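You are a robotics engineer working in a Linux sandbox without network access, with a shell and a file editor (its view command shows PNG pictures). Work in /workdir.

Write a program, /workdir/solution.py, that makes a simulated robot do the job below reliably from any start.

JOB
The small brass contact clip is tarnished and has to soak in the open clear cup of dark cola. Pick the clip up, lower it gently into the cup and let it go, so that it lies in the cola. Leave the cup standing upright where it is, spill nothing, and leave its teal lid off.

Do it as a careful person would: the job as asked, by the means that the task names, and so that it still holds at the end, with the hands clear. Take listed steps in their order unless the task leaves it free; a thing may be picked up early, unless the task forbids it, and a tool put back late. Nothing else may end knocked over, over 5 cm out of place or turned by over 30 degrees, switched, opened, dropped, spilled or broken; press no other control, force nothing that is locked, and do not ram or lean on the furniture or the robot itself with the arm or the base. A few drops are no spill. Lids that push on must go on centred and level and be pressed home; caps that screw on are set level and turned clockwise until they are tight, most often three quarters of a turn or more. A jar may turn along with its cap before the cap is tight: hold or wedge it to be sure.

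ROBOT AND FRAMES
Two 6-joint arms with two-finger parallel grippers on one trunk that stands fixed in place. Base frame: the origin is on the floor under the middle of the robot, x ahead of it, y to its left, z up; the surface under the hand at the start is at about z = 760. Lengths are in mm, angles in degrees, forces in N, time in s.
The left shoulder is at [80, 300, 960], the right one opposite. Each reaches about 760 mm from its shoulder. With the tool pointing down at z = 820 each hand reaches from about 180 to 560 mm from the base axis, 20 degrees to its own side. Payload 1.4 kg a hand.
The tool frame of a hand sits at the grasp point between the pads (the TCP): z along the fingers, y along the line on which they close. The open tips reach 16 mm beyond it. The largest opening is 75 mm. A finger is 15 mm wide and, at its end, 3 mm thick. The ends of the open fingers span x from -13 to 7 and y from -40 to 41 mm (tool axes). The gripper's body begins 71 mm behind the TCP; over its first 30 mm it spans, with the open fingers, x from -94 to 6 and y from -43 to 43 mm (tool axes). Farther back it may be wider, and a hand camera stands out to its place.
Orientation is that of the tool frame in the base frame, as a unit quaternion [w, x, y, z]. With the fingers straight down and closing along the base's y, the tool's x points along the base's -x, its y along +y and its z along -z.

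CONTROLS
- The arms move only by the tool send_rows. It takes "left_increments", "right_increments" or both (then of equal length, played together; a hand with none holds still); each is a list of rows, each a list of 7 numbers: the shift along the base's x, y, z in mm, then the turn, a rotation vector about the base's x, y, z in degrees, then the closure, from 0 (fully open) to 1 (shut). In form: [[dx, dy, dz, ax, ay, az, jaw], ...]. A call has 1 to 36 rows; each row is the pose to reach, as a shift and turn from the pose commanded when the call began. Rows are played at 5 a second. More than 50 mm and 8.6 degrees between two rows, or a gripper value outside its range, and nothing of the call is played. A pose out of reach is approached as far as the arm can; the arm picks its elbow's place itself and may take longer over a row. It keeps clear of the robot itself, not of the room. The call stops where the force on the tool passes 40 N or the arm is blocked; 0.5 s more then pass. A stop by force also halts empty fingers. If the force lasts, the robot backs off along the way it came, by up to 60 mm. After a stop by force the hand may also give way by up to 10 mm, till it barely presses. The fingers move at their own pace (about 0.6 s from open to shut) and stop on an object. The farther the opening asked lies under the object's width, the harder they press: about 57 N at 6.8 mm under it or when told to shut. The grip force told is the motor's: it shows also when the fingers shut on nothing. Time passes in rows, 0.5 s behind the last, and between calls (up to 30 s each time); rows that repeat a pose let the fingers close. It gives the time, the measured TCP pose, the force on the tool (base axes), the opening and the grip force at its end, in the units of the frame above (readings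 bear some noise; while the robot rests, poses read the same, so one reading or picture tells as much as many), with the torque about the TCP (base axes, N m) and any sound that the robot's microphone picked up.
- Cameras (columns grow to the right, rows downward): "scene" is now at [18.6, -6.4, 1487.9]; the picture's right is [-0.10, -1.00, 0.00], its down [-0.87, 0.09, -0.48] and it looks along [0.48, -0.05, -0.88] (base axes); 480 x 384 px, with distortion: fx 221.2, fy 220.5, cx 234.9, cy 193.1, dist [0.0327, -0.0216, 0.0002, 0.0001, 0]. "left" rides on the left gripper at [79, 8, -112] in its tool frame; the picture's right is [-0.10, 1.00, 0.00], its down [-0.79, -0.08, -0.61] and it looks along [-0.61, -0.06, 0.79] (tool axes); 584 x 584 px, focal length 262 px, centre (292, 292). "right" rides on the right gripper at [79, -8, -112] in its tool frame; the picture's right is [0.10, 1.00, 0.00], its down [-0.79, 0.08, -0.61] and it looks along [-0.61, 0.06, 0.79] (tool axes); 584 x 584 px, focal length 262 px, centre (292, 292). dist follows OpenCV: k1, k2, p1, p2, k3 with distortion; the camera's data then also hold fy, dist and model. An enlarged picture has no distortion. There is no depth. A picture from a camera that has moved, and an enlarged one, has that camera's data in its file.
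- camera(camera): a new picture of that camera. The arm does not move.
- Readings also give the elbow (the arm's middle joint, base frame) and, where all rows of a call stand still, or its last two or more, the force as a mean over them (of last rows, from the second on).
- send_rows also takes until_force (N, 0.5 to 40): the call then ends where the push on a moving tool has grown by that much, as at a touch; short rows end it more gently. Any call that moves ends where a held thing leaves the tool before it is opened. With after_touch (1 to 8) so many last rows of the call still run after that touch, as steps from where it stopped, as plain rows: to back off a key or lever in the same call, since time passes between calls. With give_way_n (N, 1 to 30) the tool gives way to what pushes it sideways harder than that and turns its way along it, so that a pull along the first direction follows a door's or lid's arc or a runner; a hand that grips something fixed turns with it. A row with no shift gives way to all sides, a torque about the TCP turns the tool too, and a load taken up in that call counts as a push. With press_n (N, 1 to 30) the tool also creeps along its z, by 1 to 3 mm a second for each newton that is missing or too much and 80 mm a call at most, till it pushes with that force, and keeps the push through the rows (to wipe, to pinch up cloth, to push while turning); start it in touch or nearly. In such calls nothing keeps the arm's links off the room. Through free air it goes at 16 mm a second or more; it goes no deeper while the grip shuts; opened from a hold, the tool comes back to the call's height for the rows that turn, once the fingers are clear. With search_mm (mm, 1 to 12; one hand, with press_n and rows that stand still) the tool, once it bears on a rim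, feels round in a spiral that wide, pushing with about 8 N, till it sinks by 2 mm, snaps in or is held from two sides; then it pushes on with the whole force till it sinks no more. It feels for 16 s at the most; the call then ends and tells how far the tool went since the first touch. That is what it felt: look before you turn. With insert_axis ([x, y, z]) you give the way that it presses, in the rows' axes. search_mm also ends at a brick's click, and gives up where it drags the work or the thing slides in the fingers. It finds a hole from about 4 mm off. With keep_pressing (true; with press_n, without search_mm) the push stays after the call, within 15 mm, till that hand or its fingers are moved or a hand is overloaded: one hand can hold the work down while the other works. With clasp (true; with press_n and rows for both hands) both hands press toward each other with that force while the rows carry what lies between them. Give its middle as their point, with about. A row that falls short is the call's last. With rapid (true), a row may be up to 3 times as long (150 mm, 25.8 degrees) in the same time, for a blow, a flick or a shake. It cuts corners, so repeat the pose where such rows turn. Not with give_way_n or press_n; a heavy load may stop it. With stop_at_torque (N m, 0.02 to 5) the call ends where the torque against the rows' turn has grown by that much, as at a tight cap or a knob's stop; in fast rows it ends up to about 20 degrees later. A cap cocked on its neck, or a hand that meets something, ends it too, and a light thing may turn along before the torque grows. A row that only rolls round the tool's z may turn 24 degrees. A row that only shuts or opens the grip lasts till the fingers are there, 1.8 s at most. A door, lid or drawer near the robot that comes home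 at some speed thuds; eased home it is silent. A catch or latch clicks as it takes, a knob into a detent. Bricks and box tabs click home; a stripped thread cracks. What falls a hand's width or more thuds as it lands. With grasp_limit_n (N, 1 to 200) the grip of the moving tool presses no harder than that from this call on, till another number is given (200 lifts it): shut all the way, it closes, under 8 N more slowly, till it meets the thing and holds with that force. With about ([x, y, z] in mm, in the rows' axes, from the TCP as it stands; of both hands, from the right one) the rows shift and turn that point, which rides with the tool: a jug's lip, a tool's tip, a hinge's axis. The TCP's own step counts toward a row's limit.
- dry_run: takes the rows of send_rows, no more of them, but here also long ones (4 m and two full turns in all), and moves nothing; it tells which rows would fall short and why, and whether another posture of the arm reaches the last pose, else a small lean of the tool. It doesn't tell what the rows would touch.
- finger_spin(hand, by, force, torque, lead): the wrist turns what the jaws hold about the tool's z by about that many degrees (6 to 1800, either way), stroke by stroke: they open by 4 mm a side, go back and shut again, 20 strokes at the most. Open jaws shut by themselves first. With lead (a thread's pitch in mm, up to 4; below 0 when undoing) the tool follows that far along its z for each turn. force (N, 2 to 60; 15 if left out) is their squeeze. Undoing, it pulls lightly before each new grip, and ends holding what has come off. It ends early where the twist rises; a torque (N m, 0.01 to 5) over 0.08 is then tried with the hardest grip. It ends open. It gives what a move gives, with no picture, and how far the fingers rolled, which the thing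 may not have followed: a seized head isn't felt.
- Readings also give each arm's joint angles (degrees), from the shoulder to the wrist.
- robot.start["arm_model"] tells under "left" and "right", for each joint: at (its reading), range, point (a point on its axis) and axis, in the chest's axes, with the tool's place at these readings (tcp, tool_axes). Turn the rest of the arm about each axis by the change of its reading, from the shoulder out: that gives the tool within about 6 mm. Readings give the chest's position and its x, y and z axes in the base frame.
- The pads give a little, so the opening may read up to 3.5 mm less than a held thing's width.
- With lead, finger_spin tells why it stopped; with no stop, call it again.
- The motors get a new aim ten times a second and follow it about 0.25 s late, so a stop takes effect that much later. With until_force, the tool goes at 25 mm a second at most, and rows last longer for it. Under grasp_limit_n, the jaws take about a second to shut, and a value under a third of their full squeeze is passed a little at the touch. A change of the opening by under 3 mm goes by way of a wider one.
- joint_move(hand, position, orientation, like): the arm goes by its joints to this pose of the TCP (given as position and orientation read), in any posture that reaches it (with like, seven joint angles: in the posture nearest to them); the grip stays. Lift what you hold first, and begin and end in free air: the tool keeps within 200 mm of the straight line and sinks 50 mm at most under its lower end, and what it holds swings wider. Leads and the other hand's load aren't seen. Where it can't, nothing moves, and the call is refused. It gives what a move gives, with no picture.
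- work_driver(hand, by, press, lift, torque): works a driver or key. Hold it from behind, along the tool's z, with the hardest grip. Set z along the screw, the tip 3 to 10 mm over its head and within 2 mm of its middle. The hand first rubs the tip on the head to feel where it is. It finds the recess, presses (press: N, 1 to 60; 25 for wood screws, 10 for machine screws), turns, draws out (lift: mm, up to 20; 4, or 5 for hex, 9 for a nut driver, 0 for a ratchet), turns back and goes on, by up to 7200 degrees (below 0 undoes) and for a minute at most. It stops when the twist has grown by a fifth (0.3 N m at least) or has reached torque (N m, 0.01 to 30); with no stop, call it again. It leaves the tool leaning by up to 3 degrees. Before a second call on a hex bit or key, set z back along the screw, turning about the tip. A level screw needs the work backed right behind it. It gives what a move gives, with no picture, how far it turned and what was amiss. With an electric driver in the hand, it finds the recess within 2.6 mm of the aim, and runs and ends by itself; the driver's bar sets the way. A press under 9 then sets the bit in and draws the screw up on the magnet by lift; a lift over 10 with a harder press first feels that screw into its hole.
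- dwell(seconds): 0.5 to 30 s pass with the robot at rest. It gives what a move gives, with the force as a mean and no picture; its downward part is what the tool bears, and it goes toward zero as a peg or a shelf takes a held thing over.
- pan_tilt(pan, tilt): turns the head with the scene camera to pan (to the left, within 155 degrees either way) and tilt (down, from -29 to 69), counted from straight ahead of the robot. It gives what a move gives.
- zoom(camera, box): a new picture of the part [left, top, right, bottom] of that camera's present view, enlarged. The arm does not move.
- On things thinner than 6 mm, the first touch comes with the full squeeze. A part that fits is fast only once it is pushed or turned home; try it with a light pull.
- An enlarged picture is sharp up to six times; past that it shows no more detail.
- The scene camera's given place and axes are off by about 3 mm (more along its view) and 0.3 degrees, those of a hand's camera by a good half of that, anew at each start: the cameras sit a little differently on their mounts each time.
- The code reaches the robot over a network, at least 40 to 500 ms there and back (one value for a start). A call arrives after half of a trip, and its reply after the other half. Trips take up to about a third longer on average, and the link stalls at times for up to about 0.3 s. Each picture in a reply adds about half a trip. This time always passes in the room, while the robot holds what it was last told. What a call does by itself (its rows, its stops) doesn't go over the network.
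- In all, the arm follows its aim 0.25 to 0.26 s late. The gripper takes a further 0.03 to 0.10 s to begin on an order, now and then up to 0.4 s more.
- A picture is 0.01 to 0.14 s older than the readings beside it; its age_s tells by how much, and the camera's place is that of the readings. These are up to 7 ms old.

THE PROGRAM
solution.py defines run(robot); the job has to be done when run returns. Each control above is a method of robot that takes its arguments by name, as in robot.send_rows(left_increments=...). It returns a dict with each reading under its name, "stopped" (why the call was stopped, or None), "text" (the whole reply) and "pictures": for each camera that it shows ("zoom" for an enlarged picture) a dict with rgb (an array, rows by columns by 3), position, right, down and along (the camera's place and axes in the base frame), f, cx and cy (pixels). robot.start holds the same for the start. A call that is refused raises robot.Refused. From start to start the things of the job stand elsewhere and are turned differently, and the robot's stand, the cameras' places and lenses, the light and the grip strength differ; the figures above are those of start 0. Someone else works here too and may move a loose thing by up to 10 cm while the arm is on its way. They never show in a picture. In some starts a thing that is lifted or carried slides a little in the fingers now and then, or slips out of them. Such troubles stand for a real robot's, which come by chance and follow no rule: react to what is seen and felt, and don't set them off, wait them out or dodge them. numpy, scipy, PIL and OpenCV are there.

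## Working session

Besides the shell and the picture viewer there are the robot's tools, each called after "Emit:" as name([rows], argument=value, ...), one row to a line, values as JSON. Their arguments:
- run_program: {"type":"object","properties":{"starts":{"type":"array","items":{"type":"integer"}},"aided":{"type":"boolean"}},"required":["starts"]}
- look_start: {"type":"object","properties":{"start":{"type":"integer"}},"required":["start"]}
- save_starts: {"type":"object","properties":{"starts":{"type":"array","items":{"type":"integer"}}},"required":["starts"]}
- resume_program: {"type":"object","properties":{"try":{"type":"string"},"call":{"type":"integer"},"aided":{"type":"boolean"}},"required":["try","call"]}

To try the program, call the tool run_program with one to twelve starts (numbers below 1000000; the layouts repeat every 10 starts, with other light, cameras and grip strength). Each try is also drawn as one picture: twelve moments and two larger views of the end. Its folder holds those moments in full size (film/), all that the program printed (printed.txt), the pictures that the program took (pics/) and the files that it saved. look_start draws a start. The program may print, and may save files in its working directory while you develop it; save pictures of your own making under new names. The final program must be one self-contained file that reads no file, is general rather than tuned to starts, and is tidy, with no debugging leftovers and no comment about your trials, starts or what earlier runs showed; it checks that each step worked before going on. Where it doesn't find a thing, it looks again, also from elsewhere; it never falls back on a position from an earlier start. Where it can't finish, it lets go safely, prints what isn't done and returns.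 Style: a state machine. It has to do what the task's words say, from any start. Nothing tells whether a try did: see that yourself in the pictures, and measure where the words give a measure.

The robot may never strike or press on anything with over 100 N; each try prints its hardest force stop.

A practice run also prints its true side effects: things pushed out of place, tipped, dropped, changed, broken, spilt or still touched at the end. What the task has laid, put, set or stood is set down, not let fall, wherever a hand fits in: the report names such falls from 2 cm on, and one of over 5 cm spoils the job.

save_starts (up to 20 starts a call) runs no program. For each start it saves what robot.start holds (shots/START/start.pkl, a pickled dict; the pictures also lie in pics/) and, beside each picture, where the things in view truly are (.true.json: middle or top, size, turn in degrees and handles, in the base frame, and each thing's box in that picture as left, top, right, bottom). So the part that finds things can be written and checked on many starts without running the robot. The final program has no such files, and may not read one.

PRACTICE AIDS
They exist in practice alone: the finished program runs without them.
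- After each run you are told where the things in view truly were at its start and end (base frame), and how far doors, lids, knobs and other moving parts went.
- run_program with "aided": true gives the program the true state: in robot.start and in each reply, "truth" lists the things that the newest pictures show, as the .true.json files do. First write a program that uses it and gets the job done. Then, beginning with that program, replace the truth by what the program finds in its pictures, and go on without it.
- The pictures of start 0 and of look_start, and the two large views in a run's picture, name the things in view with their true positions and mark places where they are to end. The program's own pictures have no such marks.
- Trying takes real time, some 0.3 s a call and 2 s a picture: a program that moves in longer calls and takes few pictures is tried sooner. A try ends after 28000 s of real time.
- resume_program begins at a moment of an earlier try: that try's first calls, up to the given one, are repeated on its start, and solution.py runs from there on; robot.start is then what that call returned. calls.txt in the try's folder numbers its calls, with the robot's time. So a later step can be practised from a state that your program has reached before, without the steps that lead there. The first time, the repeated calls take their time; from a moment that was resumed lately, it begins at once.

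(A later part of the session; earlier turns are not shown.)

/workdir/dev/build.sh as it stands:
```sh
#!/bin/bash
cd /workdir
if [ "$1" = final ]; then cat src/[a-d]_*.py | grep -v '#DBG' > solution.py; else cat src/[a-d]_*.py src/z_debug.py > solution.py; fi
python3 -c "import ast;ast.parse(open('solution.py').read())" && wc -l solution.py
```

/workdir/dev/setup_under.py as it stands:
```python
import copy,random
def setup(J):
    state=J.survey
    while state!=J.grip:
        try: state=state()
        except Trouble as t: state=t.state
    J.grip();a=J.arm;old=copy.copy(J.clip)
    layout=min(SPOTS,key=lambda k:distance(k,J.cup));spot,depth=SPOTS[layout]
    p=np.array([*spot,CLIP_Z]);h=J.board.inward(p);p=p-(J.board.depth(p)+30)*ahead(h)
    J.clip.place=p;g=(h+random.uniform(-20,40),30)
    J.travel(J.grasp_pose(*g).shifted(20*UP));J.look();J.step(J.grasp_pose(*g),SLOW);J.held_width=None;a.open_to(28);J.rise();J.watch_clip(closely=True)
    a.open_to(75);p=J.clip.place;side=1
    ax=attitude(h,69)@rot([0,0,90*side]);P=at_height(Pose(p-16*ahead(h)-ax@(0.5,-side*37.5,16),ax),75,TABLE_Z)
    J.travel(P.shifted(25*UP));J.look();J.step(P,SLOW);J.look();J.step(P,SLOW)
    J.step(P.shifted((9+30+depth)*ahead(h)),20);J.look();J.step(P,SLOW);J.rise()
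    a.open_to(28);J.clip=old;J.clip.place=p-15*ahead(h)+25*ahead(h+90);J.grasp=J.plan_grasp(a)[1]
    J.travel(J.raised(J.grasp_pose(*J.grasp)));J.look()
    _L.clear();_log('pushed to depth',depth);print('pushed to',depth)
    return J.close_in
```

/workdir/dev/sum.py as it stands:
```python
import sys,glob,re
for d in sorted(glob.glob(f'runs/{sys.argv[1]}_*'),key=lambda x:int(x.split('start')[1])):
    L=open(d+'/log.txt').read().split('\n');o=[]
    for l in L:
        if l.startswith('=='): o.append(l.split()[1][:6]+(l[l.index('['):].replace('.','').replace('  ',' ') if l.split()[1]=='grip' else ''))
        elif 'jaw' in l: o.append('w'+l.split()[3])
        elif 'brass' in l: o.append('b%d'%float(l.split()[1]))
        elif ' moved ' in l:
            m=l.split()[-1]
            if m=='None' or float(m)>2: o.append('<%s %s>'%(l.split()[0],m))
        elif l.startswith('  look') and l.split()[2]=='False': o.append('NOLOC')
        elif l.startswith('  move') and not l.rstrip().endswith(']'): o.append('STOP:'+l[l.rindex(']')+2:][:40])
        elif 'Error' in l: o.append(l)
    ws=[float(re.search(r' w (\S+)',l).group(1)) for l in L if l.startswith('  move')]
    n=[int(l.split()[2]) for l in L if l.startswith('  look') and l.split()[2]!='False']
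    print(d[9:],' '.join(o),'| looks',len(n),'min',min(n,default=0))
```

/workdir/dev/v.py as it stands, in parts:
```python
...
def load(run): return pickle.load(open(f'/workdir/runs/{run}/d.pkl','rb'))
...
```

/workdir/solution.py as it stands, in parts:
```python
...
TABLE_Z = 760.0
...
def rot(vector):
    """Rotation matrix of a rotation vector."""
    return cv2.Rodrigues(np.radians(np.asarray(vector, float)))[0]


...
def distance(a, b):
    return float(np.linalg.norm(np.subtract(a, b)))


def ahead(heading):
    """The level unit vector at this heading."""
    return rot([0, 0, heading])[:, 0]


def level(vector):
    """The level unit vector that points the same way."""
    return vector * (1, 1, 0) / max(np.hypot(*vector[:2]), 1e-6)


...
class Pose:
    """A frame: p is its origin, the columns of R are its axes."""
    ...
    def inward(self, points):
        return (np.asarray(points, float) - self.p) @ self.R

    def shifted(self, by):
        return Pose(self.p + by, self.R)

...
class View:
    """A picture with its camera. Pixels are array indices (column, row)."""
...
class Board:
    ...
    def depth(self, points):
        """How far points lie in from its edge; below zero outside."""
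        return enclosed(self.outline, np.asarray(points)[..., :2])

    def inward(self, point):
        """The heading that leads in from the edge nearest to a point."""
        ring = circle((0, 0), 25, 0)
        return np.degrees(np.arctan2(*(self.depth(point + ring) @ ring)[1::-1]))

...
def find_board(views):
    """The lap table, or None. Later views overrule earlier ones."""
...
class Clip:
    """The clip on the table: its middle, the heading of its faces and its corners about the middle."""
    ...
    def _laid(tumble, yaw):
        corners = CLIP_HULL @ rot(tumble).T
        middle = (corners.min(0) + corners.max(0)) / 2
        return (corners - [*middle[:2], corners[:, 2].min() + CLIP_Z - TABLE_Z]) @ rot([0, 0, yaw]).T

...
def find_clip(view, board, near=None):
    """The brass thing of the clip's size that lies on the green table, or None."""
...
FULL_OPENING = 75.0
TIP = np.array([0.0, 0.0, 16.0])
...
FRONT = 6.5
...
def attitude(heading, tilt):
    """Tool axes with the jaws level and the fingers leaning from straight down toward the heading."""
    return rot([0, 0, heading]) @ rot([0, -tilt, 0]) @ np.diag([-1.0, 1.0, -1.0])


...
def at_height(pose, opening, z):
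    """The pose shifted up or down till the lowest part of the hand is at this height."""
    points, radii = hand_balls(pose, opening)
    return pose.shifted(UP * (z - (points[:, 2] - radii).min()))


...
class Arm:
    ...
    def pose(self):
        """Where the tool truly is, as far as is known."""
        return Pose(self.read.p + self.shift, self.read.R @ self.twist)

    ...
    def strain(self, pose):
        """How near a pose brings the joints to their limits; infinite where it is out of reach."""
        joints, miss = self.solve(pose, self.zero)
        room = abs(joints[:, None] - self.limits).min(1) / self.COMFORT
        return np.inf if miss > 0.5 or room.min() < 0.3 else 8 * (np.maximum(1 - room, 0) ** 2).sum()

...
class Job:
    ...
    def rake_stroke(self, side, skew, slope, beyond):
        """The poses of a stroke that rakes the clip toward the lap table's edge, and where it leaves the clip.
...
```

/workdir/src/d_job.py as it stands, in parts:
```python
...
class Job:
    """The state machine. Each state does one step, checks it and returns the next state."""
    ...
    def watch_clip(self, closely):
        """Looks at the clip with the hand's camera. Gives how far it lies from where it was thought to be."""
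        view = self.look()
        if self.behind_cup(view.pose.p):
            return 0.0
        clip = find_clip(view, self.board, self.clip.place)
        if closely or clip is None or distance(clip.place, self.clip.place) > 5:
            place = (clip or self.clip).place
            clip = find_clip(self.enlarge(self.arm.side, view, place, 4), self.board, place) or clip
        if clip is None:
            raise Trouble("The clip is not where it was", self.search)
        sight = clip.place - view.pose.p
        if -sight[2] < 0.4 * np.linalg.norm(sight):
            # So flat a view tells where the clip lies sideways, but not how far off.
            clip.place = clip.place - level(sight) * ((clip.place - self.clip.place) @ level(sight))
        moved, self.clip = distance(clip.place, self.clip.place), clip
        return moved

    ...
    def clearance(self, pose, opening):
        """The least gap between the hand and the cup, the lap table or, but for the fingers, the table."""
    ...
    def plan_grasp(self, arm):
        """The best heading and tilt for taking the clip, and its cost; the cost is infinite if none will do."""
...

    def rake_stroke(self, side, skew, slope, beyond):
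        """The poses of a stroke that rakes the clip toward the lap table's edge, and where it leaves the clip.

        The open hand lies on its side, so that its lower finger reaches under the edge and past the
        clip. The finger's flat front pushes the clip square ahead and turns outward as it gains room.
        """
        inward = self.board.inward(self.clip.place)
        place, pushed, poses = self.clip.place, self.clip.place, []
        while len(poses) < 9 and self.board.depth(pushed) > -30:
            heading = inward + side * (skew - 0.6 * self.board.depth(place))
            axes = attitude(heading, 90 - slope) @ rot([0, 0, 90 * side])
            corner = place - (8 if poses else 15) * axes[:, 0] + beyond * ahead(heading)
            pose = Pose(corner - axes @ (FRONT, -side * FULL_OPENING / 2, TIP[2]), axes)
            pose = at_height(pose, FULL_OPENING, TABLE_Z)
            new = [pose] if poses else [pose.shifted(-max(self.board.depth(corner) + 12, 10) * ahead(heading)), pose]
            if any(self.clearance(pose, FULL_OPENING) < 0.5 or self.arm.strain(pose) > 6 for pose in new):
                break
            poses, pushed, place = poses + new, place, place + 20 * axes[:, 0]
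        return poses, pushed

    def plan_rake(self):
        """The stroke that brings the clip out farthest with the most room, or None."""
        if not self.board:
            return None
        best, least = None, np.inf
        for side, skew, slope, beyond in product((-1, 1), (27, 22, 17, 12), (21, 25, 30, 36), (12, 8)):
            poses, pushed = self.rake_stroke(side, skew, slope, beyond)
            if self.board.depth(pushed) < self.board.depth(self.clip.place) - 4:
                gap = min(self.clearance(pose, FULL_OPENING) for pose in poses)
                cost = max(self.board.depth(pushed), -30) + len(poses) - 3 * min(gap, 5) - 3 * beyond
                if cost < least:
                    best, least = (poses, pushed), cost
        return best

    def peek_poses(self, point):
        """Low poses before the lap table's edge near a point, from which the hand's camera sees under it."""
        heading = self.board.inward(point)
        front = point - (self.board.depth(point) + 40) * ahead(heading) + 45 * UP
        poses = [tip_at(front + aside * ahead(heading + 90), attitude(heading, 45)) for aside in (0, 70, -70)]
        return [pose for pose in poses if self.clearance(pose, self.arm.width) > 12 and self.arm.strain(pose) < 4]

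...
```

```bash
cd /workdir && python3 - <<'EOF'
p='src/d_job.py'; s=open(p).read()
old='''        sight = clip.place - view.pose.p
        if -sight[2] < 0.4 * np.linalg.norm(sight):
            # So flat a view tells where the clip lies sideways, but not how far off.
            clip.place = clip.place - level(sight) * ((clip.place - self.clip.place) @ level(sight))
'''
new='''        # A flat view hardly tells how far off the clip lies, and in the shade its reflection makes it seem nearer.
        sight = clip.place - view.pose.p
        nearer = (self.clip.place - clip.place) @ level(sight)
        flat = -sight[2] < 0.4 * np.linalg.norm(sight)
        if abs(nearer) < 20 and (flat or (nearer > 0 and self.board and self.board.depth(clip.place) > 0)):
            clip.place = clip.place + nearer * level(sight)
'''
assert old in s; s=s.replace(old,new)
old="heading = inward + side * (skew - 0.6 * self.board.depth(place))"
assert old in s; s=s.replace(old,"heading = inward + side * (skew - 0.45 * (self.board.depth(place) + beyond))")
old="product((-1, 1), (27, 22, 17, 12), (21, 25, 30, 36), (12, 8))"
assert old in s; s=s.replace(old,"product((-1, 1), (33, 29, 25, 20), (19, 24, 30, 36), (20, 14, 8))")
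open(p,'w').write(s)
EOF
cp solution.py dev/old_final.py; dev/build.sh final; cat > dev/mcrake.py <<'EOF'
import pickle,time,types,sys
from multiprocessing import Pool
exec(open(sys.argv[1]).read())
cv2.setNumThreads(1)
def one(s):
    st=pickle.load(open(f'shots/{s}/start.pkl','rb'))
    J=Job(types.SimpleNamespace(start=st))
    D=pickle.load(open(f'dev/d{s}.pkl','rb'))
    J.board=find_board([View(d['pic']) for d in D if d['tag'] in('scene','tile')])
    J.cup=np.array(D[0]['truth']['drinking cup']['centre'][:2])
    J.clip=find_clip([View(d['pic']) for d in D if d['tag']=='zclip'][0],J.board)
    p0=J.clip.place.copy();rng=np.random.default_rng(s);out=[];n=0;tm=0
    used={}
    rs=J.rake_stroke
    def spy(*a):
        r=rs(*a);used[id(r[0])]=(a,r);return r
    J.rake_stroke=spy
    while n<int(sys.argv[2]):
        p=p0+rng.uniform(50,100)*ahead(rng.uniform(0,360));yaw=rng.uniform(0,360)
        if J.board.depth(p)<-10: continue
        if (np.linalg.norm(p[:2]-J.board.hinges,axis=1)<42).any() and J.board.depth(p)>10: continue
        n+=1;J.clip.place=p;J.clip.yaw=yaw;J.clip.corners=Clip._laid((0,0,0),yaw);o=''
        for k in range(6):
            if J.plan_grasp(J.arm)[1]: o+=' ok';break
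            t=time.time();r=J.plan_rake();tm=max(tm,time.time()-t)
            if not r: o+=' NONE';break
            J.clip.place=r[1];o+=' b%d>%.0f'%(used[id(r[0])][0][3],J.board.depth(r[1]))
        out.append((float(J.board.depth(p)),'d%.0f h%.0f'%(J.board.depth(p),np.linalg.norm(p[:2]-J.board.hinges,axis=1).min())+o))
    return '%d (%.1fs) fails %d: '%(s,tm,sum('ok' not in o for _,o in out))+'; '.join(o for _,o in sorted(out))
if __name__=='__main__':
    for r in Pool(2).map(one,(0,7,4)): print(r)
EOF
python3 dev/mcrake.py dev/old_final.py 20; python3 dev/mcrake.py solution.py 20
```

```text
1197 solution.py
0 (0.8s) fails 7: d-6 h133 b12>-31 ok; d-6 h53 b12>-38 ok; d-5 h118 b12>-30 ok; d-4 h53 b12>-33 ok; d-3 h87 b12>-38 ok; d-1 h125 b12>-34 ok; d2 h44 b12>-37 ok; d2 h77 b12>-33 ok; d2 h80 b12>-38 ok; d4 h50 b8>-32 ok; d8 h68 b12>-32 ok; d9 h38 NONE; d12 h62 b8>-20 ok; d16 h82 b8>-39 ok; d18 h47 NONE; d18 h46 NONE; d24 h51 NONE; d28 h68 NONE; d36 h88 NONE; d40 h87 NONE
7 (1.1s) fails 6: d-9 h175 ok; d-0 h164 b12>-32 ok; d1 h110 b12>-41 ok; d1 h93 b12>-41 ok; d2 h154 b12>-39 ok; d6 h136 b12>-39 ok; d9 h96 b12>-33 ok; d10 h103 b12>-30 ok; d10 h85 b12>-40 ok; d10 h151 b12>5 b8>-3 NONE; d11 h93 b12>-38 ok; d11 h161 b12>-28 ok; d14 h106 b12>-29 ok; d15 h83 b12>-23 ok; d21 h113 b12>-20 ok; d29 h145 b12>10 b8>3 NONE; d29 h122 b8>-3 b8>-11 NONE; d30 h134 b8>-3 NONE; d34 h120 b12>18 NONE; d37 h92 NONE
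4 (0.7s) fails 10: d-9 h122 ok; d-6 h65 b12>-32 ok; d-6 h70 b12>-31 ok; d-2 h136 b12>-24 ok; d-1 h51 b12>-42 NONE; d-1 h71 b12>-34 ok; d0 h50 b12>-39 NONE; d1 h86 b12>-44 ok; d2 h45 b8>-44 NONE; d2 h108 b12>-34 ok; d3 h42 b8>-31 NONE; d5 h131 b12>-31 ok; d6 h106 b12>-40 ok; d9 h52 b8>-22 b12>-38 NONE; d9 h44 NONE; d13 h57 b8>7 b8>-28 NONE; d14 h110 b8>-31 ok; d20 h54 NONE; d26 h90 b12>20 NONE; d32 h63 NONE
0 (0.8s) fails 7: d-6 h133 b20>-32 ok; d-6 h53 b14>-37 ok; d-5 h118 b20>-32 ok; d-4 h53 b14>-47 ok; d-3 h87 b20>-33 ok; d-1 h125 b20>-36 ok; d2 h44 b8>-39 ok; d2 h77 b20>-45 ok; d2 h80 b20>-43 ok; d4 h50 b8>-35 ok; d8 h68 b14>-34 ok; d9 h38 NONE; d12 h62 b8>-36 ok; d16 h82 b8>-38 ok; d18 h47 NONE; d18 h46 NONE; d24 h51 NONE; d28 h68 NONE; d36 h88 NONE; d40 h87 NONE
7 (1.2s) fails 6: d-9 h175 ok; d-0 h164 b20>-35 ok; d1 h110 b20>-33 ok; d1 h93 b20>-33 ok; d2 h154 b20>-34 ok; d6 h136 b20>-34 ok; d9 h96 b20>-39 ok; d10 h103 b20>-35 ok; d10 h85 b14>-33 ok; d10 h151 b20>5 b8>-12 NONE; d11 h93 b20>-33 ok; d11 h161 b20>-34 ok; d14 h106 b20>-38 ok; d15 h83 b14>-37 ok; d21 h113 b20>-19 ok; d29 h145 b20>21 NONE; d29 h122 b20>13 b8>7 NONE; d30 h134 b20>24 b8>20 NONE; d34 h120 b20>24 NONE; d37 h92 b14>33 NONE
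4 (0.9s) fails 7: d-9 h122 ok; d-6 h65 b20>-33 ok; d-6 h70 b20>-32 ok; d-2 h136 b20>-31 ok; d-1 h51 b14>-45 ok; d-1 h71 b20>-36 ok; d0 h50 b14>-30 ok; d1 h86 b20>-36 ok; d2 h45 b8>-44 NONE; d2 h108 b20>-30 ok; d3 h42 NONE; d5 h131 b20>-12 ok; d6 h106 b20>-35 ok; d9 h52 b8>-32 ok; d9 h44 NONE; d13 h57 b8>7 NONE; d14 h110 b20>-3 b14>-12 ok; d20 h54 NONE; d26 h90 b20>19 b8>13 NONE; d32 h63 NONE
```

```bash
cd /workdir && cat > dev/rakemap.py <<'EOF'
import pickle,time,types,sys
from multiprocessing import Pool
exec(open('solution.py').read())
cv2.setNumThreads(1)
def one(s):
    st=pickle.load(open(f'shots/{s}/start.pkl','rb'))
    J=Job(types.SimpleNamespace(start=st))
    D=pickle.load(open(f'dev/d{s}.pkl','rb'))
    J.board=find_board([View(d['pic']) for d in D if d['tag'] in('scene','tile')])
    J.cup=np.array(D[0]['truth']['drinking cup']['centre'][:2])
    J.clip=find_clip([View(d['pic']) for d in D if d['tag']=='zclip'][0],J.board)
    p0=J.clip.place.copy();h=J.board.inward(p0);e=p0-J.board.depth(p0)*ahead(h)
    S=range(-180,121,20)
    out=['layout %d, depth %.0f; hinge at s=%s'%(s,J.board.depth(p0),((J.board.hinges-e[:2])@ahead(h+90)[:2]).round()),'   '+''.join('%9d'%a for a in S)]
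    for d in (-10,0,10,20,30,40):
        row='%3d'%d
        for a in S:
            p=e+a*ahead(h+90)+d*ahead(h);J.clip.place=p;J.clip.yaw=10;J.clip.corners=Clip._laid((0,0,0),10)
            if d<=0 and J.plan_grasp(J.arm)[1]: row+='     grip';continue
            c=[]
            for side in(-1,1):
                b=min(J.board.depth(J.rake_stroke(side,*o)[1]) for o in product((33,29,25,20),(19,24,30,36),(14,8)))
                c.append('%.0f'%b if b<J.board.depth(p)-3 else '.')
            row+='%9s'%'/'.join(c)
        out.append(row)
    return '\n'.join(out)
if __name__=='__main__':
    for r in Pool(2).map(one,(0,7,4)): print(r)
EOF
time python3 dev/rakemap.py
```

```text
layout 0, depth -50; hinge at s=[-300. -298.   54.   52.]
        -180     -160     -140     -120     -100      -80      -60      -40      -20        0       20       40       60       80      100      120
-10      ./.      ./.      ./.     grip     grip     grip     grip     grip     grip     grip     grip     grip     grip     grip     grip     grip
  0      ./.      ./.      ./.     -9/.    -42/.    -42/.    -42/.  -42/-39  -38/-40  -38/-42    ./-44    ./-38    ./-47    ./-39     grip     grip
 10      ./.      ./.      ./.      ./.     -5/.    -37/.    -40/.  -40/-44  -40/-37    ./-38      ./.      ./.      ./.      ./.      ./.      ./.
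 20      ./.      ./.      ./.      ./.     14/.      8/.    -18/.   -41/14     7/13     ./16      ./.      ./.      ./.      ./.      ./.      ./.
 30      ./.      ./.      ./.      ./.      ./.     21/.     16/.    20/26     ./24      ./.      ./.      ./.      ./.      ./.      ./.      ./.
 40      ./.      ./.      ./.      ./.      ./.     36/.     34/.     36/.      ./.      ./.      ./.      ./.      ./.      ./.      ./.      ./.
layout 7, depth -46; hinge at s=[-218. -212.  138.  132.]
        -180     -160     -140     -120     -100      -80      -60      -40      -20        0       20       40       60       80      100      120
-10      ./.      ./.      ./.    -31/.     grip     grip     grip     grip     grip     grip     grip     grip     grip     grip     grip     grip
  0      ./.      ./.      ./.      ./.    -42/.    -42/.    -42/.    -42/.  -42/-38  -42/-38  -42/-38  -42/-42  -39/-42    ./-44    ./-44    ./-33
 10      ./.      ./.      ./.      ./.      ./.     -5/.    -37/.    -40/.  -40/-36  -40/-37  -40/-41  -41/-42  -41/-39    ./-49      ./.      ./.
 20      ./.      ./.      ./.      ./.      ./.     14/.      8/.    -41/.  -41/-10  -41/-19  -41/-34  -42/-34    ./-34     ./14      ./.      ./.
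 30      ./.      ./.      ./.      ./.      ./.      ./.     26/.     16/.     9/21    -16/8  -16/-18    -1/15     ./21      ./.      ./.      ./.
 40      ./.      ./.      ./.      ./.      ./.      ./.      ./.     34/.     31/.    27/22    17/31     ./34      ./.      ./.      ./.      ./.
layout 4, depth -56; hinge at s=[-282. -270.   75.   63.]
        -180     -160     -140     -120     -100      -80      -60      -40      -20        0       20       40       60       80      100      120
-10      ./.      ./.     grip     grip     grip     grip     grip     grip     grip     grip     grip     grip    ./-47    ./-42    ./-34      ./.
  0      ./.      ./.      ./.    -32/.    -40/.    -37/.    -39/.    ./-40    ./-39    ./-41    ./-46    ./-46    ./-37    ./-48      ./.      ./.
 10      ./.      ./.      ./.      1/.    -16/.    -22/.    -16/.  -19/-41    ./-43    ./-41    ./-45      ./.      ./.      ./.      ./.      ./.
 20      ./.      ./.      ./.      ./.     13/.     -1/.     -5/.    6/-18     ./12     ./14      ./.      ./.      ./.      ./.      ./.      ./.
 30      ./.      ./.      ./.      ./.     25/.     20/.     15/.    16/23    24/23     ./26      ./.      ./.      ./.      ./.      ./.      ./.
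 40      ./.      ./.      ./.      ./.      ./.     33/.     30/.    31/35     ./34      ./.      ./.      ./.      ./.      ./.      ./.      ./.
real	1m8.924s
user	1m41.735s
sys	0m0.292s
```

```bash
cd /workdir && python3 - <<'EOF'
p='src/d_job.py'; s=open(p).read()
old=s[s.index('    def rake_stroke(self'):s.index('    def peek_poses(self')]
new='''    def rake_stroke(self, side, skew, slope, beyond):
        """The poses of a stroke that rakes the clip toward the lap table's edge, and where it leaves the clip.

        The open hand lies on its side, so that its lower finger reaches under the edge and past the
        clip. The finger's flat front pushes the clip square ahead and turns outward as it gains room.
        A stroke that cannot bring the clip right out is cut short, to leave room for the stroke back.
        """
        inward = self.board.inward(self.clip.place)
        place, poses, places = self.clip.place, [], [self.clip.place]
        while len(poses) < 9 and self.board.depth(places[-1]) > -30:
            heading = inward + side * (skew - 0.45 * (self.board.depth(place) + beyond))
            axes = attitude(heading, 90 - slope) @ rot([0, 0, 90 * side])
            corner = place - (8 if poses else 15) * axes[:, 0] + beyond * ahead(heading)
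            pose = Pose(corner - axes @ (FRONT, -side * FULL_OPENING / 2, TIP[2]), axes)
            pose = at_height(pose, FULL_OPENING, TABLE_Z)
            new = [pose] if poses else [pose.shifted(-max(self.board.depth(corner) + 12, 10) * ahead(heading)), pose]
            if any(self.clearance(pose, FULL_OPENING) < 0.5 or self.arm.strain(pose) > 6 for pose in new):
                break
            poses, places, place = poses + new, places + [place], place + 20 * axes[:, 0]
        return (poses, places[-1]) if self.board.depth(places[-1]) < -15 else (poses[:5], places[:5][-1])

    def plan_rake(self):
        """The stroke that brings the clip out farthest with the most room and reach to spare, or None."""
        if not self.board:
            return None
        best, least = None, np.inf
        for side, skew, slope, beyond in product((-1, 1), (33, 29, 25, 20), (19, 24, 30, 36), (20, 14, 8, 4)):
            poses, pushed = self.rake_stroke(side, skew, slope, beyond)
            if self.board.depth(pushed) < self.board.depth(self.clip.place) - 3:
                gap = min(self.clearance(pose, FULL_OPENING) for pose in poses)
                cost = max(self.board.depth(pushed), -30) + len(poses) - 3 * min(gap, 5) + 300 / beyond
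                if cost < least:
                    best, least = (poses, pushed), cost
        return best

'''
open(p,'w').write(s.replace(old,new))
EOF
dev/build.sh final; sed -i 's/for k in range(6)/for k in range(8)/; s/used\[id(r\[0\])\]=(a,r)/used[id(r[0])]=(a,r)/' dev/mcrake.py; python3 dev/mcrake.py solution.py 20
```

```text
1198 solution.py
0 (1.1s) fails 7: d-6 h133 b20>-32 ok; d-6 h53 b14>-37 ok; d-5 h118 b20>-32 ok; d-4 h53 b14>-47 ok; d-3 h87 b20>-33 ok; d-1 h125 b20>-36 ok; d2 h44 b8>-39 ok; d2 h77 b14>-34 ok; d2 h80 b14>-33 ok; d4 h50 b8>-35 ok; d8 h68 b14>-34 ok; d9 h38 NONE; d12 h62 b8>-36 ok; d16 h82 b8>-38 ok; d18 h47 NONE; d18 h46 NONE; d24 h51 NONE; d28 h68 b14>25 NONE; d36 h88 b8>33 NONE; d40 h87 b4>36 NONE
7 (1.6s) fails 3: d-9 h175 ok; d-0 h164 b20>-35 ok; d1 h110 b20>-33 ok; d1 h93 b20>-33 ok; d2 h154 b20>-34 ok; d6 h136 b20>-34 ok; d9 h96 b20>-39 ok; d10 h103 b20>-35 ok; d10 h85 b14>-33 ok; d10 h151 b8>-36 ok; d11 h93 b20>-33 ok; d11 h161 b20>-34 ok; d14 h106 b20>-38 ok; d15 h83 b14>-37 ok; d21 h113 b14>-31 ok; d29 h145 b20>25 b14>21 NONE; d29 h122 b8>-19 ok; d30 h134 b8>-17 ok; d34 h120 b14>31 b20>26 NONE; d37 h92 b14>33 b4>28 NONE
4 (1.3s) fails 7: d-9 h122 ok; d-6 h65 b20>-33 ok; d-6 h70 b20>-32 ok; d-2 h136 b20>-31 ok; d-1 h51 b14>-45 ok; d-1 h71 b20>-36 ok; d0 h50 b14>-30 ok; d1 h86 b20>-36 ok; d2 h45 b8>-44 NONE; d2 h108 b20>-30 ok; d3 h42 b4>-35 NONE; d5 h131 b14>-33 ok; d6 h106 b20>-35 ok; d9 h52 b8>-32 ok; d9 h44 b4>-33 NONE; d13 h57 b8>7 b4>-33 NONE; d14 h110 b14>-22 ok; d20 h54 b4>14 NONE; d26 h90 b20>22 b4>16 NONE; d32 h63 b8>28 NONE
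```

```bash
cd /workdir && python3 - <<'EOF'
p='src/d_job.py'; s=open(p).read()
old=s[s.index('    def plan_rake(self'):s.index('    def peek_poses(self')]
new='''    def plan_rake(self):
        """The stroke that brings the clip out farthest with the most room and reach to spare, or None."""
        if not self.board:
            return None
        options = []
        for side, skew, slope, beyond in product((-1, 1), (33, 29, 25, 20), (19, 24, 30, 36), (20, 14, 8, 4)):
            poses, pushed = self.rake_stroke(side, skew, slope, beyond)
            depth = self.board.depth(pushed)
            if depth < self.board.depth(self.clip.place) - 3:
                gap = min(5, *(self.clearance(pose, FULL_OPENING) for pose in poses))
                room = min(distance(pushed[:2], self.cup) - 115, *(distance(pushed[:2], h) for h in self.board.hinges))
                cost = max(depth, -30) + len(poses) - 3 * gap + 300 / beyond + 0.4 * (depth > -15) * (120 - room)
                options.append((cost, (poses, pushed)))
        return min(options, key=lambda option: option[0])[1] if options else None

'''
open(p,'w').write(s.replace(old,new))
EOF
dev/build.sh final; python3 dev/mcrake.py solution.py 20 | sed 's/d-\?[0-9] h[0-9]* b[0-9]*>-[0-9]* ok; //g'
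```

```text
1199 solution.py
0 (1.1s) fails 7: d9 h38 NONE; d12 h62 b8>-36 ok; d16 h82 b8>-38 ok; d18 h47 NONE; d18 h46 NONE; d24 h51 NONE; d28 h68 b14>25 NONE; d36 h88 b8>33 NONE; d40 h87 b4>36 NONE
7 (1.6s) fails 2: d-9 h175 ok; d10 h103 b20>-35 ok; d10 h85 b14>-33 ok; d10 h151 b8>-36 ok; d11 h93 b20>-33 ok; d11 h161 b20>-34 ok; d14 h106 b20>-38 ok; d15 h83 b14>-37 ok; d21 h113 b14>-31 ok; d29 h145 b20>25 b8>-16 ok; d29 h122 b8>-19 ok; d30 h134 b8>-17 ok; d34 h120 b14>31 b20>26 NONE; d37 h92 b8>31 b14>26 b4>20 NONE
4 (1.2s) fails 6: d-9 h122 ok; d2 h45 b8>-44 NONE; d3 h42 b4>-35 NONE; d9 h44 b4>-33 NONE; d13 h57 b4>-36 ok; d14 h110 b14>-22 ok; d20 h54 b4>14 NONE; d26 h90 b14>23 b14>13 NONE; d32 h63 b8>28 NONE
```

```bash
cd /workdir && python3 - <<'EOF'
p='src/d_job.py'; s=open(p).read()
old=s[s.index('                room = min('):s.index('                options.append((cost, (poses, pushed)))')]
s=s.replace(old,'                cost = max(depth, -30) + len(poses) - 3 * gap + 300 / beyond\n')
open(p,'w').write(s)
EOF
dev/build.sh
```

```text
1246 solution.py
```

Emit:
run_program(starts=[317,100,210])

```text
start 317: the program ran to its end; ended at 174 s after 118 calls; force stops 0; side effects: none; picture: runs/021_start317/film.png
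truly, at the start (base frame, mm): drinking cup middle [359.0, 62.0, 804.0], turned 24.0 degrees; triple socket middle [595.0, -177.0, 808.0], turned -17.0 degrees; cup lid middle [262.0, -78.0, 767.0], turned -45.0 degrees; socket lead middle [672.0, -286.0, 811.0]; socket lead middle [689.0, -255.0, 814.0]; switch module middle [705.0, -336.0, 811.0], turned -14.0 degrees; switch plate middle [730.0, -343.0, 803.0], turned -14.0 degrees; socket module middle [728.0, -198.0, 805.0], turned -40.0 degrees; twin socket module middle [743.0, -346.0, 812.0], turned -14.0 degrees; wire offcut middle [782.0, -250.0, 798.0]; insulating tape roll middle [722.0, 77.0, 821.0], turned -5.0 degrees; insulating tape roll middle [722.0, 77.0, 804.0], turned -45.0 degrees; lap table middle [778.0, -141.0, 778.0], turned -45.0 degrees; nipper pliers middle [828.0, -249.0, 809.0], turned -33.0 degrees; silver-side wire tail middle [769.0, -70.0, 823.0]
truly, at the end (base frame, mm): drinking cup middle [359.0, 62.0, 804.0], turned 24.0 degrees; triple socket middle [595.0, -177.0, 808.0], turned -17.0 degrees; cup lid middle [262.0, -78.0, 767.0], turned -45.0 degrees; socket lead middle [672.0, -286.0, 811.0]; socket lead middle [689.0, -255.0, 814.0]; switch module middle [705.0, -336.0, 811.0], turned -14.0 degrees; switch plate middle [730.0, -343.0, 803.0], turned -14.0 degrees; socket module middle [728.0, -198.0, 805.0], turned -40.0 degrees; twin socket module middle [743.0, -346.0, 812.0], turned -14.0 degrees; wire offcut middle [782.0, -250.0, 798.0]; insulating tape roll middle [722.0, 77.0, 821.0], turned -5.0 degrees; insulating tape roll middle [722.0, 77.0, 804.0], turned -45.0 degrees; lap table middle [778.0, -141.0, 778.0], turned -45.0 degrees; nipper pliers middle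 [828.0, -249.0, 809.0], turned -33.0 degrees; wire scrap middle [754.0, -513.0, 762.0]
truly, parts that move: folding leg turns from 0 (shut) to 100 (open) degrees: 0 at the start, 0 to 0 on the way, 0 at the end
The clip is not where it was; next: search.
Done: the clip was let go in the cola and the cup stands where it stood.

start 100: the program ran to its end; ended at 62 s after 43 calls; force stops 0; side effects: none; picture: runs/021_start100/film.png
truly, at the start (base frame, mm): brass contact clip middle [599.0, 216.0, 765.0], turned 88.0 degrees; drinking cup middle [398.0, 121.0, 804.0], turned -64.0 degrees; triple socket middle [595.0, -177.0, 808.0], turned -17.0 degrees; socket lead middle [672.0, -286.0, 811.0]; cup lid middle [262.0, -78.0, 767.0], turned -45.0 degrees; socket lead middle [689.0, -255.0, 814.0]; switch module middle [705.0, -336.0, 811.0], turned -14.0 degrees; long screw middle [712.0, -221.0, 798.0], turned -51.0 degrees; switch plate middle [730.0, -343.0, 803.0], turned -14.0 degrees; socket module middle [728.0, -198.0, 805.0], turned -40.0 degrees; twin socket module middle [743.0, -346.0, 812.0], turned -14.0 degrees; insulating tape roll middle [722.0, 77.0, 821.0], turned -5.0 degrees; wire offcut middle [782.0, -250.0, 798.0]; insulating tape roll middle [722.0, 77.0, 804.0], turned -45.0 degrees; lap table middle [778.0, -141.0, 778.0], turned -45.0 degrees; nipper pliers middle [828.0, -249.0, 809.0], turned -33.0 degrees
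truly, at the end (base frame, mm): drinking cup middle [398.0, 121.0, 804.0], turned -64.0 degrees; triple socket middle [595.0, -177.0, 808.0], turned -17.0 degrees; socket lead middle [672.0, -286.0, 811.0]; cup lid middle [262.0, -78.0, 767.0], turned -45.0 degrees; socket lead middle [689.0, -255.0, 814.0]; switch module middle [705.0, -336.0, 811.0], turned -14.0 degrees; jumper wire middle [717.0, -366.0, 824.0]; jumper wire middle [729.0, -350.0, 825.0]; switch plate middle [730.0, -343.0, 803.0], turned -14.0 degrees; socket module middle [728.0, -198.0, 805.0], turned -40.0 degrees; twin socket module middle [743.0, -346.0, 812.0], turned -14.0 degrees; wire offcut middle [782.0, -250.0, 798.0]; insulating tape roll middle [722.0, 77.0, 821.0], turned -5.0 degrees; insulating tape roll middle [722.0, 77.0, 804.0], turned -45.0 degrees; lap table middle [778.0, -141.0, 778.0], turned -45.0 degrees; nipper pliers middle [828.0, -249.0, 809.0], turned -33.0 degrees
Done: the clip was let go in the cola and the cup stands where it stood.

start 210: the program ran to its end; ended at 47 s after 44 calls; force stops 0; side effects: none; picture: runs/021_start210/film.png
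truly, at the start (base frame, mm): brass contact clip middle [599.0, 216.0, 765.0], turned 88.0 degrees; drinking cup middle [398.0, 121.0, 804.0], turned -64.0 degrees; triple socket middle [595.0, -177.0, 808.0], turned -17.0 degrees; socket lead middle [672.0, -286.0, 811.0]; cup lid middle [262.0, -78.0, 767.0], turned -45.0 degrees; socket lead middle [689.0, -255.0, 814.0]; switch module middle [705.0, -336.0, 811.0], turned -14.0 degrees; switch plate middle [730.0, -343.0, 803.0], turned -14.0 degrees; socket module middle [728.0, -198.0, 805.0], turned -40.0 degrees; twin socket module middle [743.0, -346.0, 812.0], turned -14.0 degrees; insulating tape roll middle [722.0, 77.0, 821.0], turned -5.0 degrees; wire offcut middle [782.0, -250.0, 798.0]; insulating tape roll middle [722.0, 77.0, 804.0], turned -45.0 degrees; lap table middle [778.0, -141.0, 778.0], turned -45.0 degrees; nipper pliers middle [828.0, -249.0, 809.0], turned -33.0 degrees; silver-side wire tail middle [769.0, -70.0, 823.0]
truly, at the end (base frame, mm): drinking cup middle [398.0, 121.0, 804.0], turned -64.0 degrees; triple socket middle [595.0, -177.0, 808.0], turned -17.0 degrees; socket lead middle [672.0, -286.0, 811.0]; cup lid middle [262.0, -78.0, 767.0], turned -45.0 degrees; socket lead middle [689.0, -255.0, 814.0]; switch module middle [705.0, -336.0, 811.0], turned -14.0 degrees; jumper wire middle [717.0, -366.0, 824.0]; jumper wire middle [729.0, -350.0, 825.0]; switch plate middle [730.0, -343.0, 803.0], turned -14.0 degrees; socket module middle [728.0, -198.0, 805.0], turned -40.0 degrees; twin socket module middle [743.0, -346.0, 812.0], turned -14.0 degrees; insulating tape roll middle [722.0, 77.0, 821.0], turned -5.0 degrees; insulating tape roll middle [722.0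, 77.0, 804.0], turned -45.0 degrees; lap table middle [778.0, -141.0, 778.0], turned -45.0 degrees; nipper pliers middle [828.0, -249.0, 809.0], turned -33.0 degrees; wire scrap middle [754.0, -513.0, 762.0]
Done: the clip was let go in the cola and the cup stands where it stood.
```

```bash
cd /workdir && python3 dev/sum.py 021 | cut -c1-500; grep -E 'rakeplan|clip \[' runs/021_start317/log.txt | cut -c1-120
```

```text
start100 survey choose approa close_ stradd grip[ 2 20] w11.0 b150 carry lower releas w15.0 b0 withdr check | looks 12 min 74
start210 survey choose approa close_ <clip 54.3> close_ <clip 2.1> stradd grip[ 6 25] w11.4 b120 carry lower releas w15.8 b0 withdr check | looks 12 min 50
start317 survey choose approa close_ search choose approa rake w75.2 NOLOC NOLOC NOLOC <clip 3.6> approa close_ <clip 2.8> stradd grip[-2 35] w11.0 b85 carry lower releas w15.2 b0 withdr check | looks 20 min 26
    clip [550.6 156.7] 116 fit 0.4 moved 1.5
    clip [551.1 156.8] 116 fit 0.8 moved 0.5
    rakeplan (8, array([669.7, 253.2]), -33) depth 15.1
    clip [624.3 142.6] 152 fit 0.6 moved 0.3
    clip [623.8 142.2] 156 fit 0.8 moved 0.6
    clip [666.5 250.1] 88 fit 0.5 moved 3.6
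    clip [667.  250.3] 88 fit 0.5 moved 0.5
    clip [669.8 250.1] 268 fit 0.5 moved 2.8
    clip [670.1 249.9] 268 fit 0.6 moved 0.3
    clip [670.1 250.1] 268 fit 0.5 moved 0.2
```

```bash
cd /workdir && dev/build.sh && cat dev/setup_under.py >> solution.py && echo "SPOTS={(359,62):((585,135),30),(398,121):((600,150),18),(450,174):((665,215),12),(357,37):((610,160),24)}" >> solution.py
```

```text
1246 solution.py
```

Emit:
run_program(starts=[320,321,324,327])

```text
start 320: the program ran to its end; ended at 380 s after 361 calls; force stops 0; side effects: none; picture: runs/022_start320/film.png
truly, at the start (base frame, mm): brass contact clip middle [599.0, 216.0, 765.0], turned 88.0 degrees; drinking cup middle [398.0, 121.0, 804.0], turned -64.0 degrees; triple socket middle [595.0, -177.0, 808.0], turned -17.0 degrees; socket lead middle [672.0, -286.0, 811.0]; cup lid middle [262.0, -78.0, 767.0], turned -45.0 degrees; socket lead middle [689.0, -255.0, 814.0]; switch module middle [705.0, -336.0, 811.0], turned -14.0 degrees; jumper wire middle [717.0, -366.0, 824.0]; switch plate middle [730.0, -343.0, 803.0], turned -14.0 degrees; socket module middle [728.0, -198.0, 805.0], turned -40.0 degrees; twin socket module middle [743.0, -346.0, 812.0], turned -14.0 degrees; wire offcut middle [782.0, -250.0, 798.0]; insulating tape roll middle [722.0, 77.0, 821.0], turned -5.0 degrees; insulating tape roll middle [722.0, 77.0, 804.0], turned -45.0 degrees; lap table middle [778.0, -141.0, 778.0], turned -45.0 degrees; nipper pliers middle [828.0, -249.0, 809.0], turned -33.0 degrees
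truly, at the end (base frame, mm): brass contact clip middle [616.0, 138.0, 765.0], turned 45.0 degrees; drinking cup middle [398.0, 121.0, 804.0], turned -64.0 degrees; triple socket middle [595.0, -177.0, 808.0], turned -17.0 degrees; socket lead middle [672.0, -286.0, 811.0]; cup lid middle [262.0, -78.0, 767.0], turned -45.0 degrees; socket lead middle [689.0, -255.0, 814.0]; switch module middle [705.0, -336.0, 811.0], turned -14.0 degrees; jumper wire middle [717.0, -366.0, 824.0]; long screw middle [712.0, -221.0, 798.0], turned -51.0 degrees; jumper wire middle [729.0, -350.0, 825.0]; switch plate middle [730.0, -343.0, 803.0], turned -14.0 degrees; socket module middle [728.0, -198.0, 805.0], turned -40.0 degrees; twin socket module middle [743.0, -346.0, 812.0], turned -14.0 degrees; insulating tape roll middle [722.0, 77.0, 821.0], turned -5.0 degrees; insulating tape roll middle [722.0, 77.0, 804.0], turned -45.0 degrees; wire offcut middle [782.0, -250.0, 798.0]
truly, parts that move: folding leg turns from 0 (shut) to 100 (open) degrees: 0 at the start, 0 to 0 on the way, 0 at the end
pushed to 18
The clip is not where it was; next: search.
The step 'approach' keeps failing; next: give_up.
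Not done: the clip has not been lowered into the cola.

start 321: the program ran to its end; ended at 193 s after 169 calls; force stops 0; side effects: none; picture: runs/022_start321/film.png
truly, at the start (base frame, mm): drinking cup middle [357.0, 37.0, 804.0], turned -94.0 degrees; triple socket middle [595.0, -177.0, 808.0], turned -17.0 degrees; cup lid middle [262.0, -78.0, 767.0], turned -45.0 degrees; socket lead middle [672.0, -286.0, 811.0]; socket lead middle [689.0, -255.0, 814.0]; switch module middle [705.0, -336.0, 811.0], turned -14.0 degrees; switch plate middle [730.0, -343.0, 803.0], turned -14.0 degrees; socket module middle [728.0, -198.0, 805.0], turned -40.0 degrees; twin socket module middle [743.0, -346.0, 812.0], turned -14.0 degrees; wire offcut middle [782.0, -250.0, 798.0]; insulating tape roll middle [722.0, 77.0, 821.0], turned -5.0 degrees; insulating tape roll middle [722.0, 77.0, 804.0], turned -45.0 degrees; lap table middle [778.0, -141.0, 778.0], turned -45.0 degrees; nipper pliers middle [828.0, -249.0, 809.0], turned -33.0 degrees; silver-side wire tail middle [769.0, -70.0, 823.0]
truly, at the end (base frame, mm): drinking cup middle [357.0, 37.0, 804.0], turned -94.0 degrees; triple socket middle [595.0, -177.0, 808.0], turned -17.0 degrees; cup lid middle [262.0, -78.0, 767.0], turned -45.0 degrees; socket lead middle [672.0, -286.0, 811.0]; socket lead middle [689.0, -255.0, 814.0]; short screw middle [691.0, -220.0, 798.0], turned -135.0 degrees; switch module middle [705.0, -336.0, 811.0], turned -14.0 degrees; jumper wire middle [717.0, -366.0, 824.0]; long screw middle [712.0, -221.0, 798.0], turned -51.0 degrees; jumper wire middle [729.0, -350.0, 825.0]; silver terminal screw middle [712.0, -191.0, 814.0],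 turned to -0.0 degrees (shut 0.0, open 720.0); switch plate middle [730.0, -343.0, 803.0], turned -14.0 degrees; socket module middle [728.0, -198.0, 805.0], turned -40.0 degrees; twin socket module middle [743.0, -346.0, 812.0], turned -14.0 degrees; brass terminal screw middle [737.0, -213.0, 814.0], turned to -0.0 degrees (shut 0.0, open 720.0); wire offcut middle [782.0, -250.0, 798.0]
truly, parts that move: folding leg turns from 0 (shut) to 100 (open) degrees: 0 at the start, 0 to 0 on the way, 0 at the end; silver terminal screw turns from 0 (shut) to 720 (open) degrees: -0 at the start, -0 to -0 on the way, -0 at the end; brass terminal screw turns from 0 (shut) to 720 (open) degrees: -0 at the start, -0 to -0 on the way, -0 at the end
pushed to 24
Done: the clip was let go in the cola and the cup stands where it stood.

start 324: the program ran to its end; ended at 285 s after 159 calls; force stops 0; side effects: none; picture: runs/022_start324/film.png
truly, at the start (base frame, mm): brass contact clip middle [660.0, 284.0, 765.0], turned -74.0 degrees; drinking cup middle [450.0, 174.0, 804.0], turned -2.0 degrees; cup lid middle [332.0, -7.0, 767.0], turned -45.0 degrees; triple socket middle [665.0, -106.0, 808.0], turned -17.0 degrees; socket lead middle [743.0, -215.0, 811.0]; switch module middle [776.0, -266.0, 811.0], turned -14.0 degrees; socket lead middle [760.0, -184.0, 814.0]; jumper wire middle [788.0, -295.0, 824.0]; jumper wire middle [799.0, -280.0, 825.0]; switch plate middle [800.0, -272.0, 803.0], turned -14.0 degrees; long screw middle [782.0, -151.0, 798.0], turned -51.0 degrees; twin socket module middle [813.0, -275.0, 812.0], turned -14.0 degrees; insulating tape roll middle [793.0, 147.0, 821.0], turned -5.0 degrees; insulating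 tape roll middle [792.0, 148.0, 804.0], turned -45.0 degrees; socket module middle [798.0, -127.0, 805.0], turned -40.0 degrees
truly, at the end (base frame, mm): drinking cup middle [450.0, 174.0, 804.0], turned -2.0 degrees; cup lid middle [332.0, -7.0, 767.0], turned -45.0 degrees; triple socket middle [665.0, -106.0, 808.0], turned -17.0 degrees; socket lead middle [743.0, -215.0, 811.0]; switch module middle [776.0, -266.0, 811.0], turned -14.0 degrees; socket lead middle [760.0, -184.0, 814.0]; jumper wire middle [788.0, -295.0, 824.0]; jumper wire middle [799.0, -280.0, 825.0]; switch plate middle [800.0, -272.0, 803.0], turned -14.0 degrees; twin socket module middle [813.0, -275.0, 812.0], turned -14.0 degrees; insulating tape roll middle [793.0, 147.0, 821.0], turned -5.0 degrees; insulating tape roll middle [792.0, 148.0, 804.0], turned -45.0 degrees; socket module middle [798.0, -127.0, 805.0], turned -40.0 degrees
truly, parts that move: folding leg turns from 0 (shut) to 100 (open) degrees: 0 at the start, 0 to 0 on the way, 0 at the end
pushed to 12
Done: the clip was let go in the cola and the cup stands where it stood.

start 327: the program ran to its end; ended at 172 s after 123 calls; force stops 0; side effects: none; picture: runs/022_start327/film.png
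truly, at the start (base frame, mm): drinking cup middle [359.0, 62.0, 804.0], turned 24.0 degrees; triple socket middle [595.0, -177.0, 808.0], turned -17.0 degrees; socket lead middle [672.0, -286.0, 811.0]; cup lid middle [262.0, -78.0, 767.0], turned -45.0 degrees; socket lead middle [689.0, -255.0, 814.0]; switch module middle [705.0, -336.0, 811.0], turned -14.0 degrees; switch plate middle [730.0, -343.0, 803.0], turned -14.0 degrees; socket module middle [728.0, -198.0, 805.0], turned -40.0 degrees; twin socket module middle [743.0, -346.0, 812.0], turned -14.0 degrees; wire offcut middle [782.0, -250.0, 798.0]; insulating tape roll middle [722.0, 77.0, 821.0], turned -5.0 degrees; insulating tape roll middle [722.0, 77.0, 804.0], turned -45.0 degrees; lap table middle [778.0, -141.0, 778.0], turned -45.0 degrees; nipper pliers middle [828.0, -249.0, 809.0], turned -33.0 degrees; silver-side wire tail middle [769.0, -70.0, 823.0]
truly, at the end (base frame, mm): drinking cup middle [359.0, 62.0, 804.0], turned 24.0 degrees; triple socket middle [595.0, -177.0, 808.0], turned -17.0 degrees; socket lead middle [672.0, -286.0, 811.0]; cup lid middle [262.0, -78.0, 767.0], turned -45.0 degrees; socket lead middle [689.0, -255.0, 814.0]; switch module middle [705.0, -336.0, 811.0], turned -14.0 degrees; switch plate middle [730.0, -343.0, 803.0], turned -14.0 degrees; socket module middle [728.0, -198.0, 805.0], turned -40.0 degrees; twin socket module middle [743.0, -346.0, 812.0], turned -14.0 degrees; wire offcut middle [782.0, -250.0, 798.0]; insulating tape roll middle [722.0, 77.0, 821.0], turned -5.0 degrees; insulating tape roll middle [722.0, 77.0, 804.0], turned -45.0 degrees; lap table middle [778.0, -141.0, 778.0], turned -45.0 degrees; nipper pliers middle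 [828.0, -249.0, 809.0], turned -33.0 degrees; wire scrap middle [754.0, -513.0, 762.0]
truly, parts that move: folding leg turns from 0 (shut) to 100 (open) degrees: 0 at the start, 0 to 0 on the way, 0 at the end
pushed to 30
The clip is not where it was; next: search.
Done: the clip was let go in the cola and the cup stands where it stood.
```

```bash
cd /workdir && python3 dev/sum.py 022 | cut -c1-700; grep -E 'rakeplan|clip \[|look' runs/022_start320/log.txt | cut -c1-110 | head -34
```

```text
start320 close_ search choose approa rake w74.4 NOLOC NOLOC <clip 3.3> NOLOC approa rake w74.4 NOLOC NOLOC NOLOC <clip 2.1> approa rake w74.4 NOLOC NOLOC NOLOC approa rake w74.4 NOLOC NOLOC NOLOC <clip 2.4> approa rake w74.4 NOLOC NOLOC NOLOC approa rake w74.4 NOLOC NOLOC NOLOC approa rake w74.4 NOLOC NOLOC NOLOC <clip 2.1> approa rake w74.4 NOLOC NOLOC NOLOC approa rake w74.4 NOLOC NOLOC NOLOC approa rake w74.4 NOLOC NOLOC NOLOC approa rake w74.4 NOLOC NOLOC NOLOC <clip 2.5> approa rake w74.4 NOLOC NOLOC NOLOC give_u | looks 6 min 68
start321 close_ <clip 68.0> close_ rake w75.1 NOLOC <clip 4.0> NOLOC NOLOC <clip 6.9> approa close_ stradd grip[-8 35] w13.6 b157 carry lower releas w19.4 b0 withdr check | looks 16 min 28
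start324 close_ <clip 63.1> close_ rake w75.2 NOLOC <clip 3.5> NOLOC <clip 7.4> approa <clip 4.5> close_ stradd grip[-76 40] w13.7 b136 carry lower releas w18.8 b0 withdr check | looks 19 min 25
start327 close_ search choose approa rake w74.4 NOLOC NOLOC NOLOC <clip 10.1> approa close_ <clip 3.1> stradd NOLOC grip[-6 45] w11.0 b78 carry lower releas w16.0 b0 withdr check | looks 19 min 26
  look 11 85 shift [-10.    0.7  -0.4] [-0.3  0.3 -0.2] tip [580.8 206.1 818.9]
  look 12 79 shift [-8.8  0.3 -1. ] [-0.6  0.6 -0.2] tip [583.6 205.4 883.5]
  look 13 68 shift [-11.    1.4  -1.3] [-0.1  0.3 -0.5] tip [581.7 202.  883.2]
  look 14 90 shift [-11.4   4.2  -0.4] [-0.3  0.1 -0.7] tip [587.1 200.3 811.9]
  look 15 70 shift [-12.   -0.4  -1.5] [ 0.1  0.1 -0.5] tip [633.9 246.6 885.5]
  look 16 87 shift [-12.   -0.3  -0.6] [ 0.2  0.  -0.4] tip [638.  250.2 814.1]
    rakeplan (7, array([515.6,  99.5]), -19) depth 16.5
  look 17 False shift [-12.   -0.3  -0.6] [ 0.2  0.  -0.4] tip [614.7 165.4 920. ]
  look 18 False shift [-12.   -0.3  -0.6] [ 0.2  0.  -0.4] tip [615.3 169.4 821.1]
    clip [606.1 137.5] 224 fit 1.2 moved 3.3
  look 19 False shift [-12.   -0.3  -0.6] [ 0.2  0.  -0.4] tip [614.2 168.8 799.7]
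    clip [606.5 136.6] 228 fit 0.4 moved 1.0
    rakeplan (9, array([475.1,  91.7]), -42) depth 19.6
  look 20 False shift [-12.   -0.3  -0.6] [ 0.2  0.  -0.4] tip [613.6 166.2 921.3]
  look 21 False shift [-12.   -0.3  -0.6] [ 0.2  0.  -0.4] tip [614.1 168.3 825.1]
    clip [606.6 136.7] 224 fit 1.2 moved 0.2
  look 22 False shift [-12.   -0.3  -0.6] [ 0.2  0.  -0.4] tip [614.1 166.5 798.1]
    clip [605.8 134.8] 228 fit 0.3 moved 2.1
    rakeplan (9, array([474.9,  88.5]), -40) depth 20.3
  look 23 False shift [-12.   -0.3  -0.6] [ 0.2  0.  -0.4] tip [612.4 165.7 920.7]
  look 24 False shift [-12.   -0.3  -0.6] [ 0.2  0.  -0.4] tip [612.6 166.3 825. ]
    clip [605.5 134.5] 32 fit 1.5 moved 0.4
  look 25 False shift [-12.   -0.3  -0.6] [ 0.2  0.  -0.4] tip [613.  166.1 799. ]
    clip [605.9 134.6] 228 fit 0.4 moved 0.4
    rakeplan (9, array([475. ,  88.1]), -40) depth 20.5
  look 26 False shift [-12.   -0.3  -0.6] [ 0.2  0.  -0.4] tip [612.5 166.6 921.4]
  look 27 False shift [-12.   -0.3  -0.6] [ 0.2  0.  -0.4] tip [611.6 165.1 823.6]
    clip [605.7 134.3] 224 fit 1.1 moved 0.4
  look 28 False shift [-12.   -0.3  -0.6] [ 0.2  0.  -0.4] tip [613.7 168.2 799. ]
    clip [607.2 136.2] 228 fit 0.3 moved 2.4
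    rakeplan (9, array([476.3,  90. ]), -40) depth 20.4
  look 29 False shift [-12.   -0.3  -0.6] [ 0.2  0.  -0.4] tip [614.5 168.6 919.5]
  look 30 False shift [-12.   -0.3  -0.6] [ 0.2  0.  -0.4] tip [612.7 166.7 824.8]
    clip [606.1 134.9] 28 fit 1.8 moved 1.8
```

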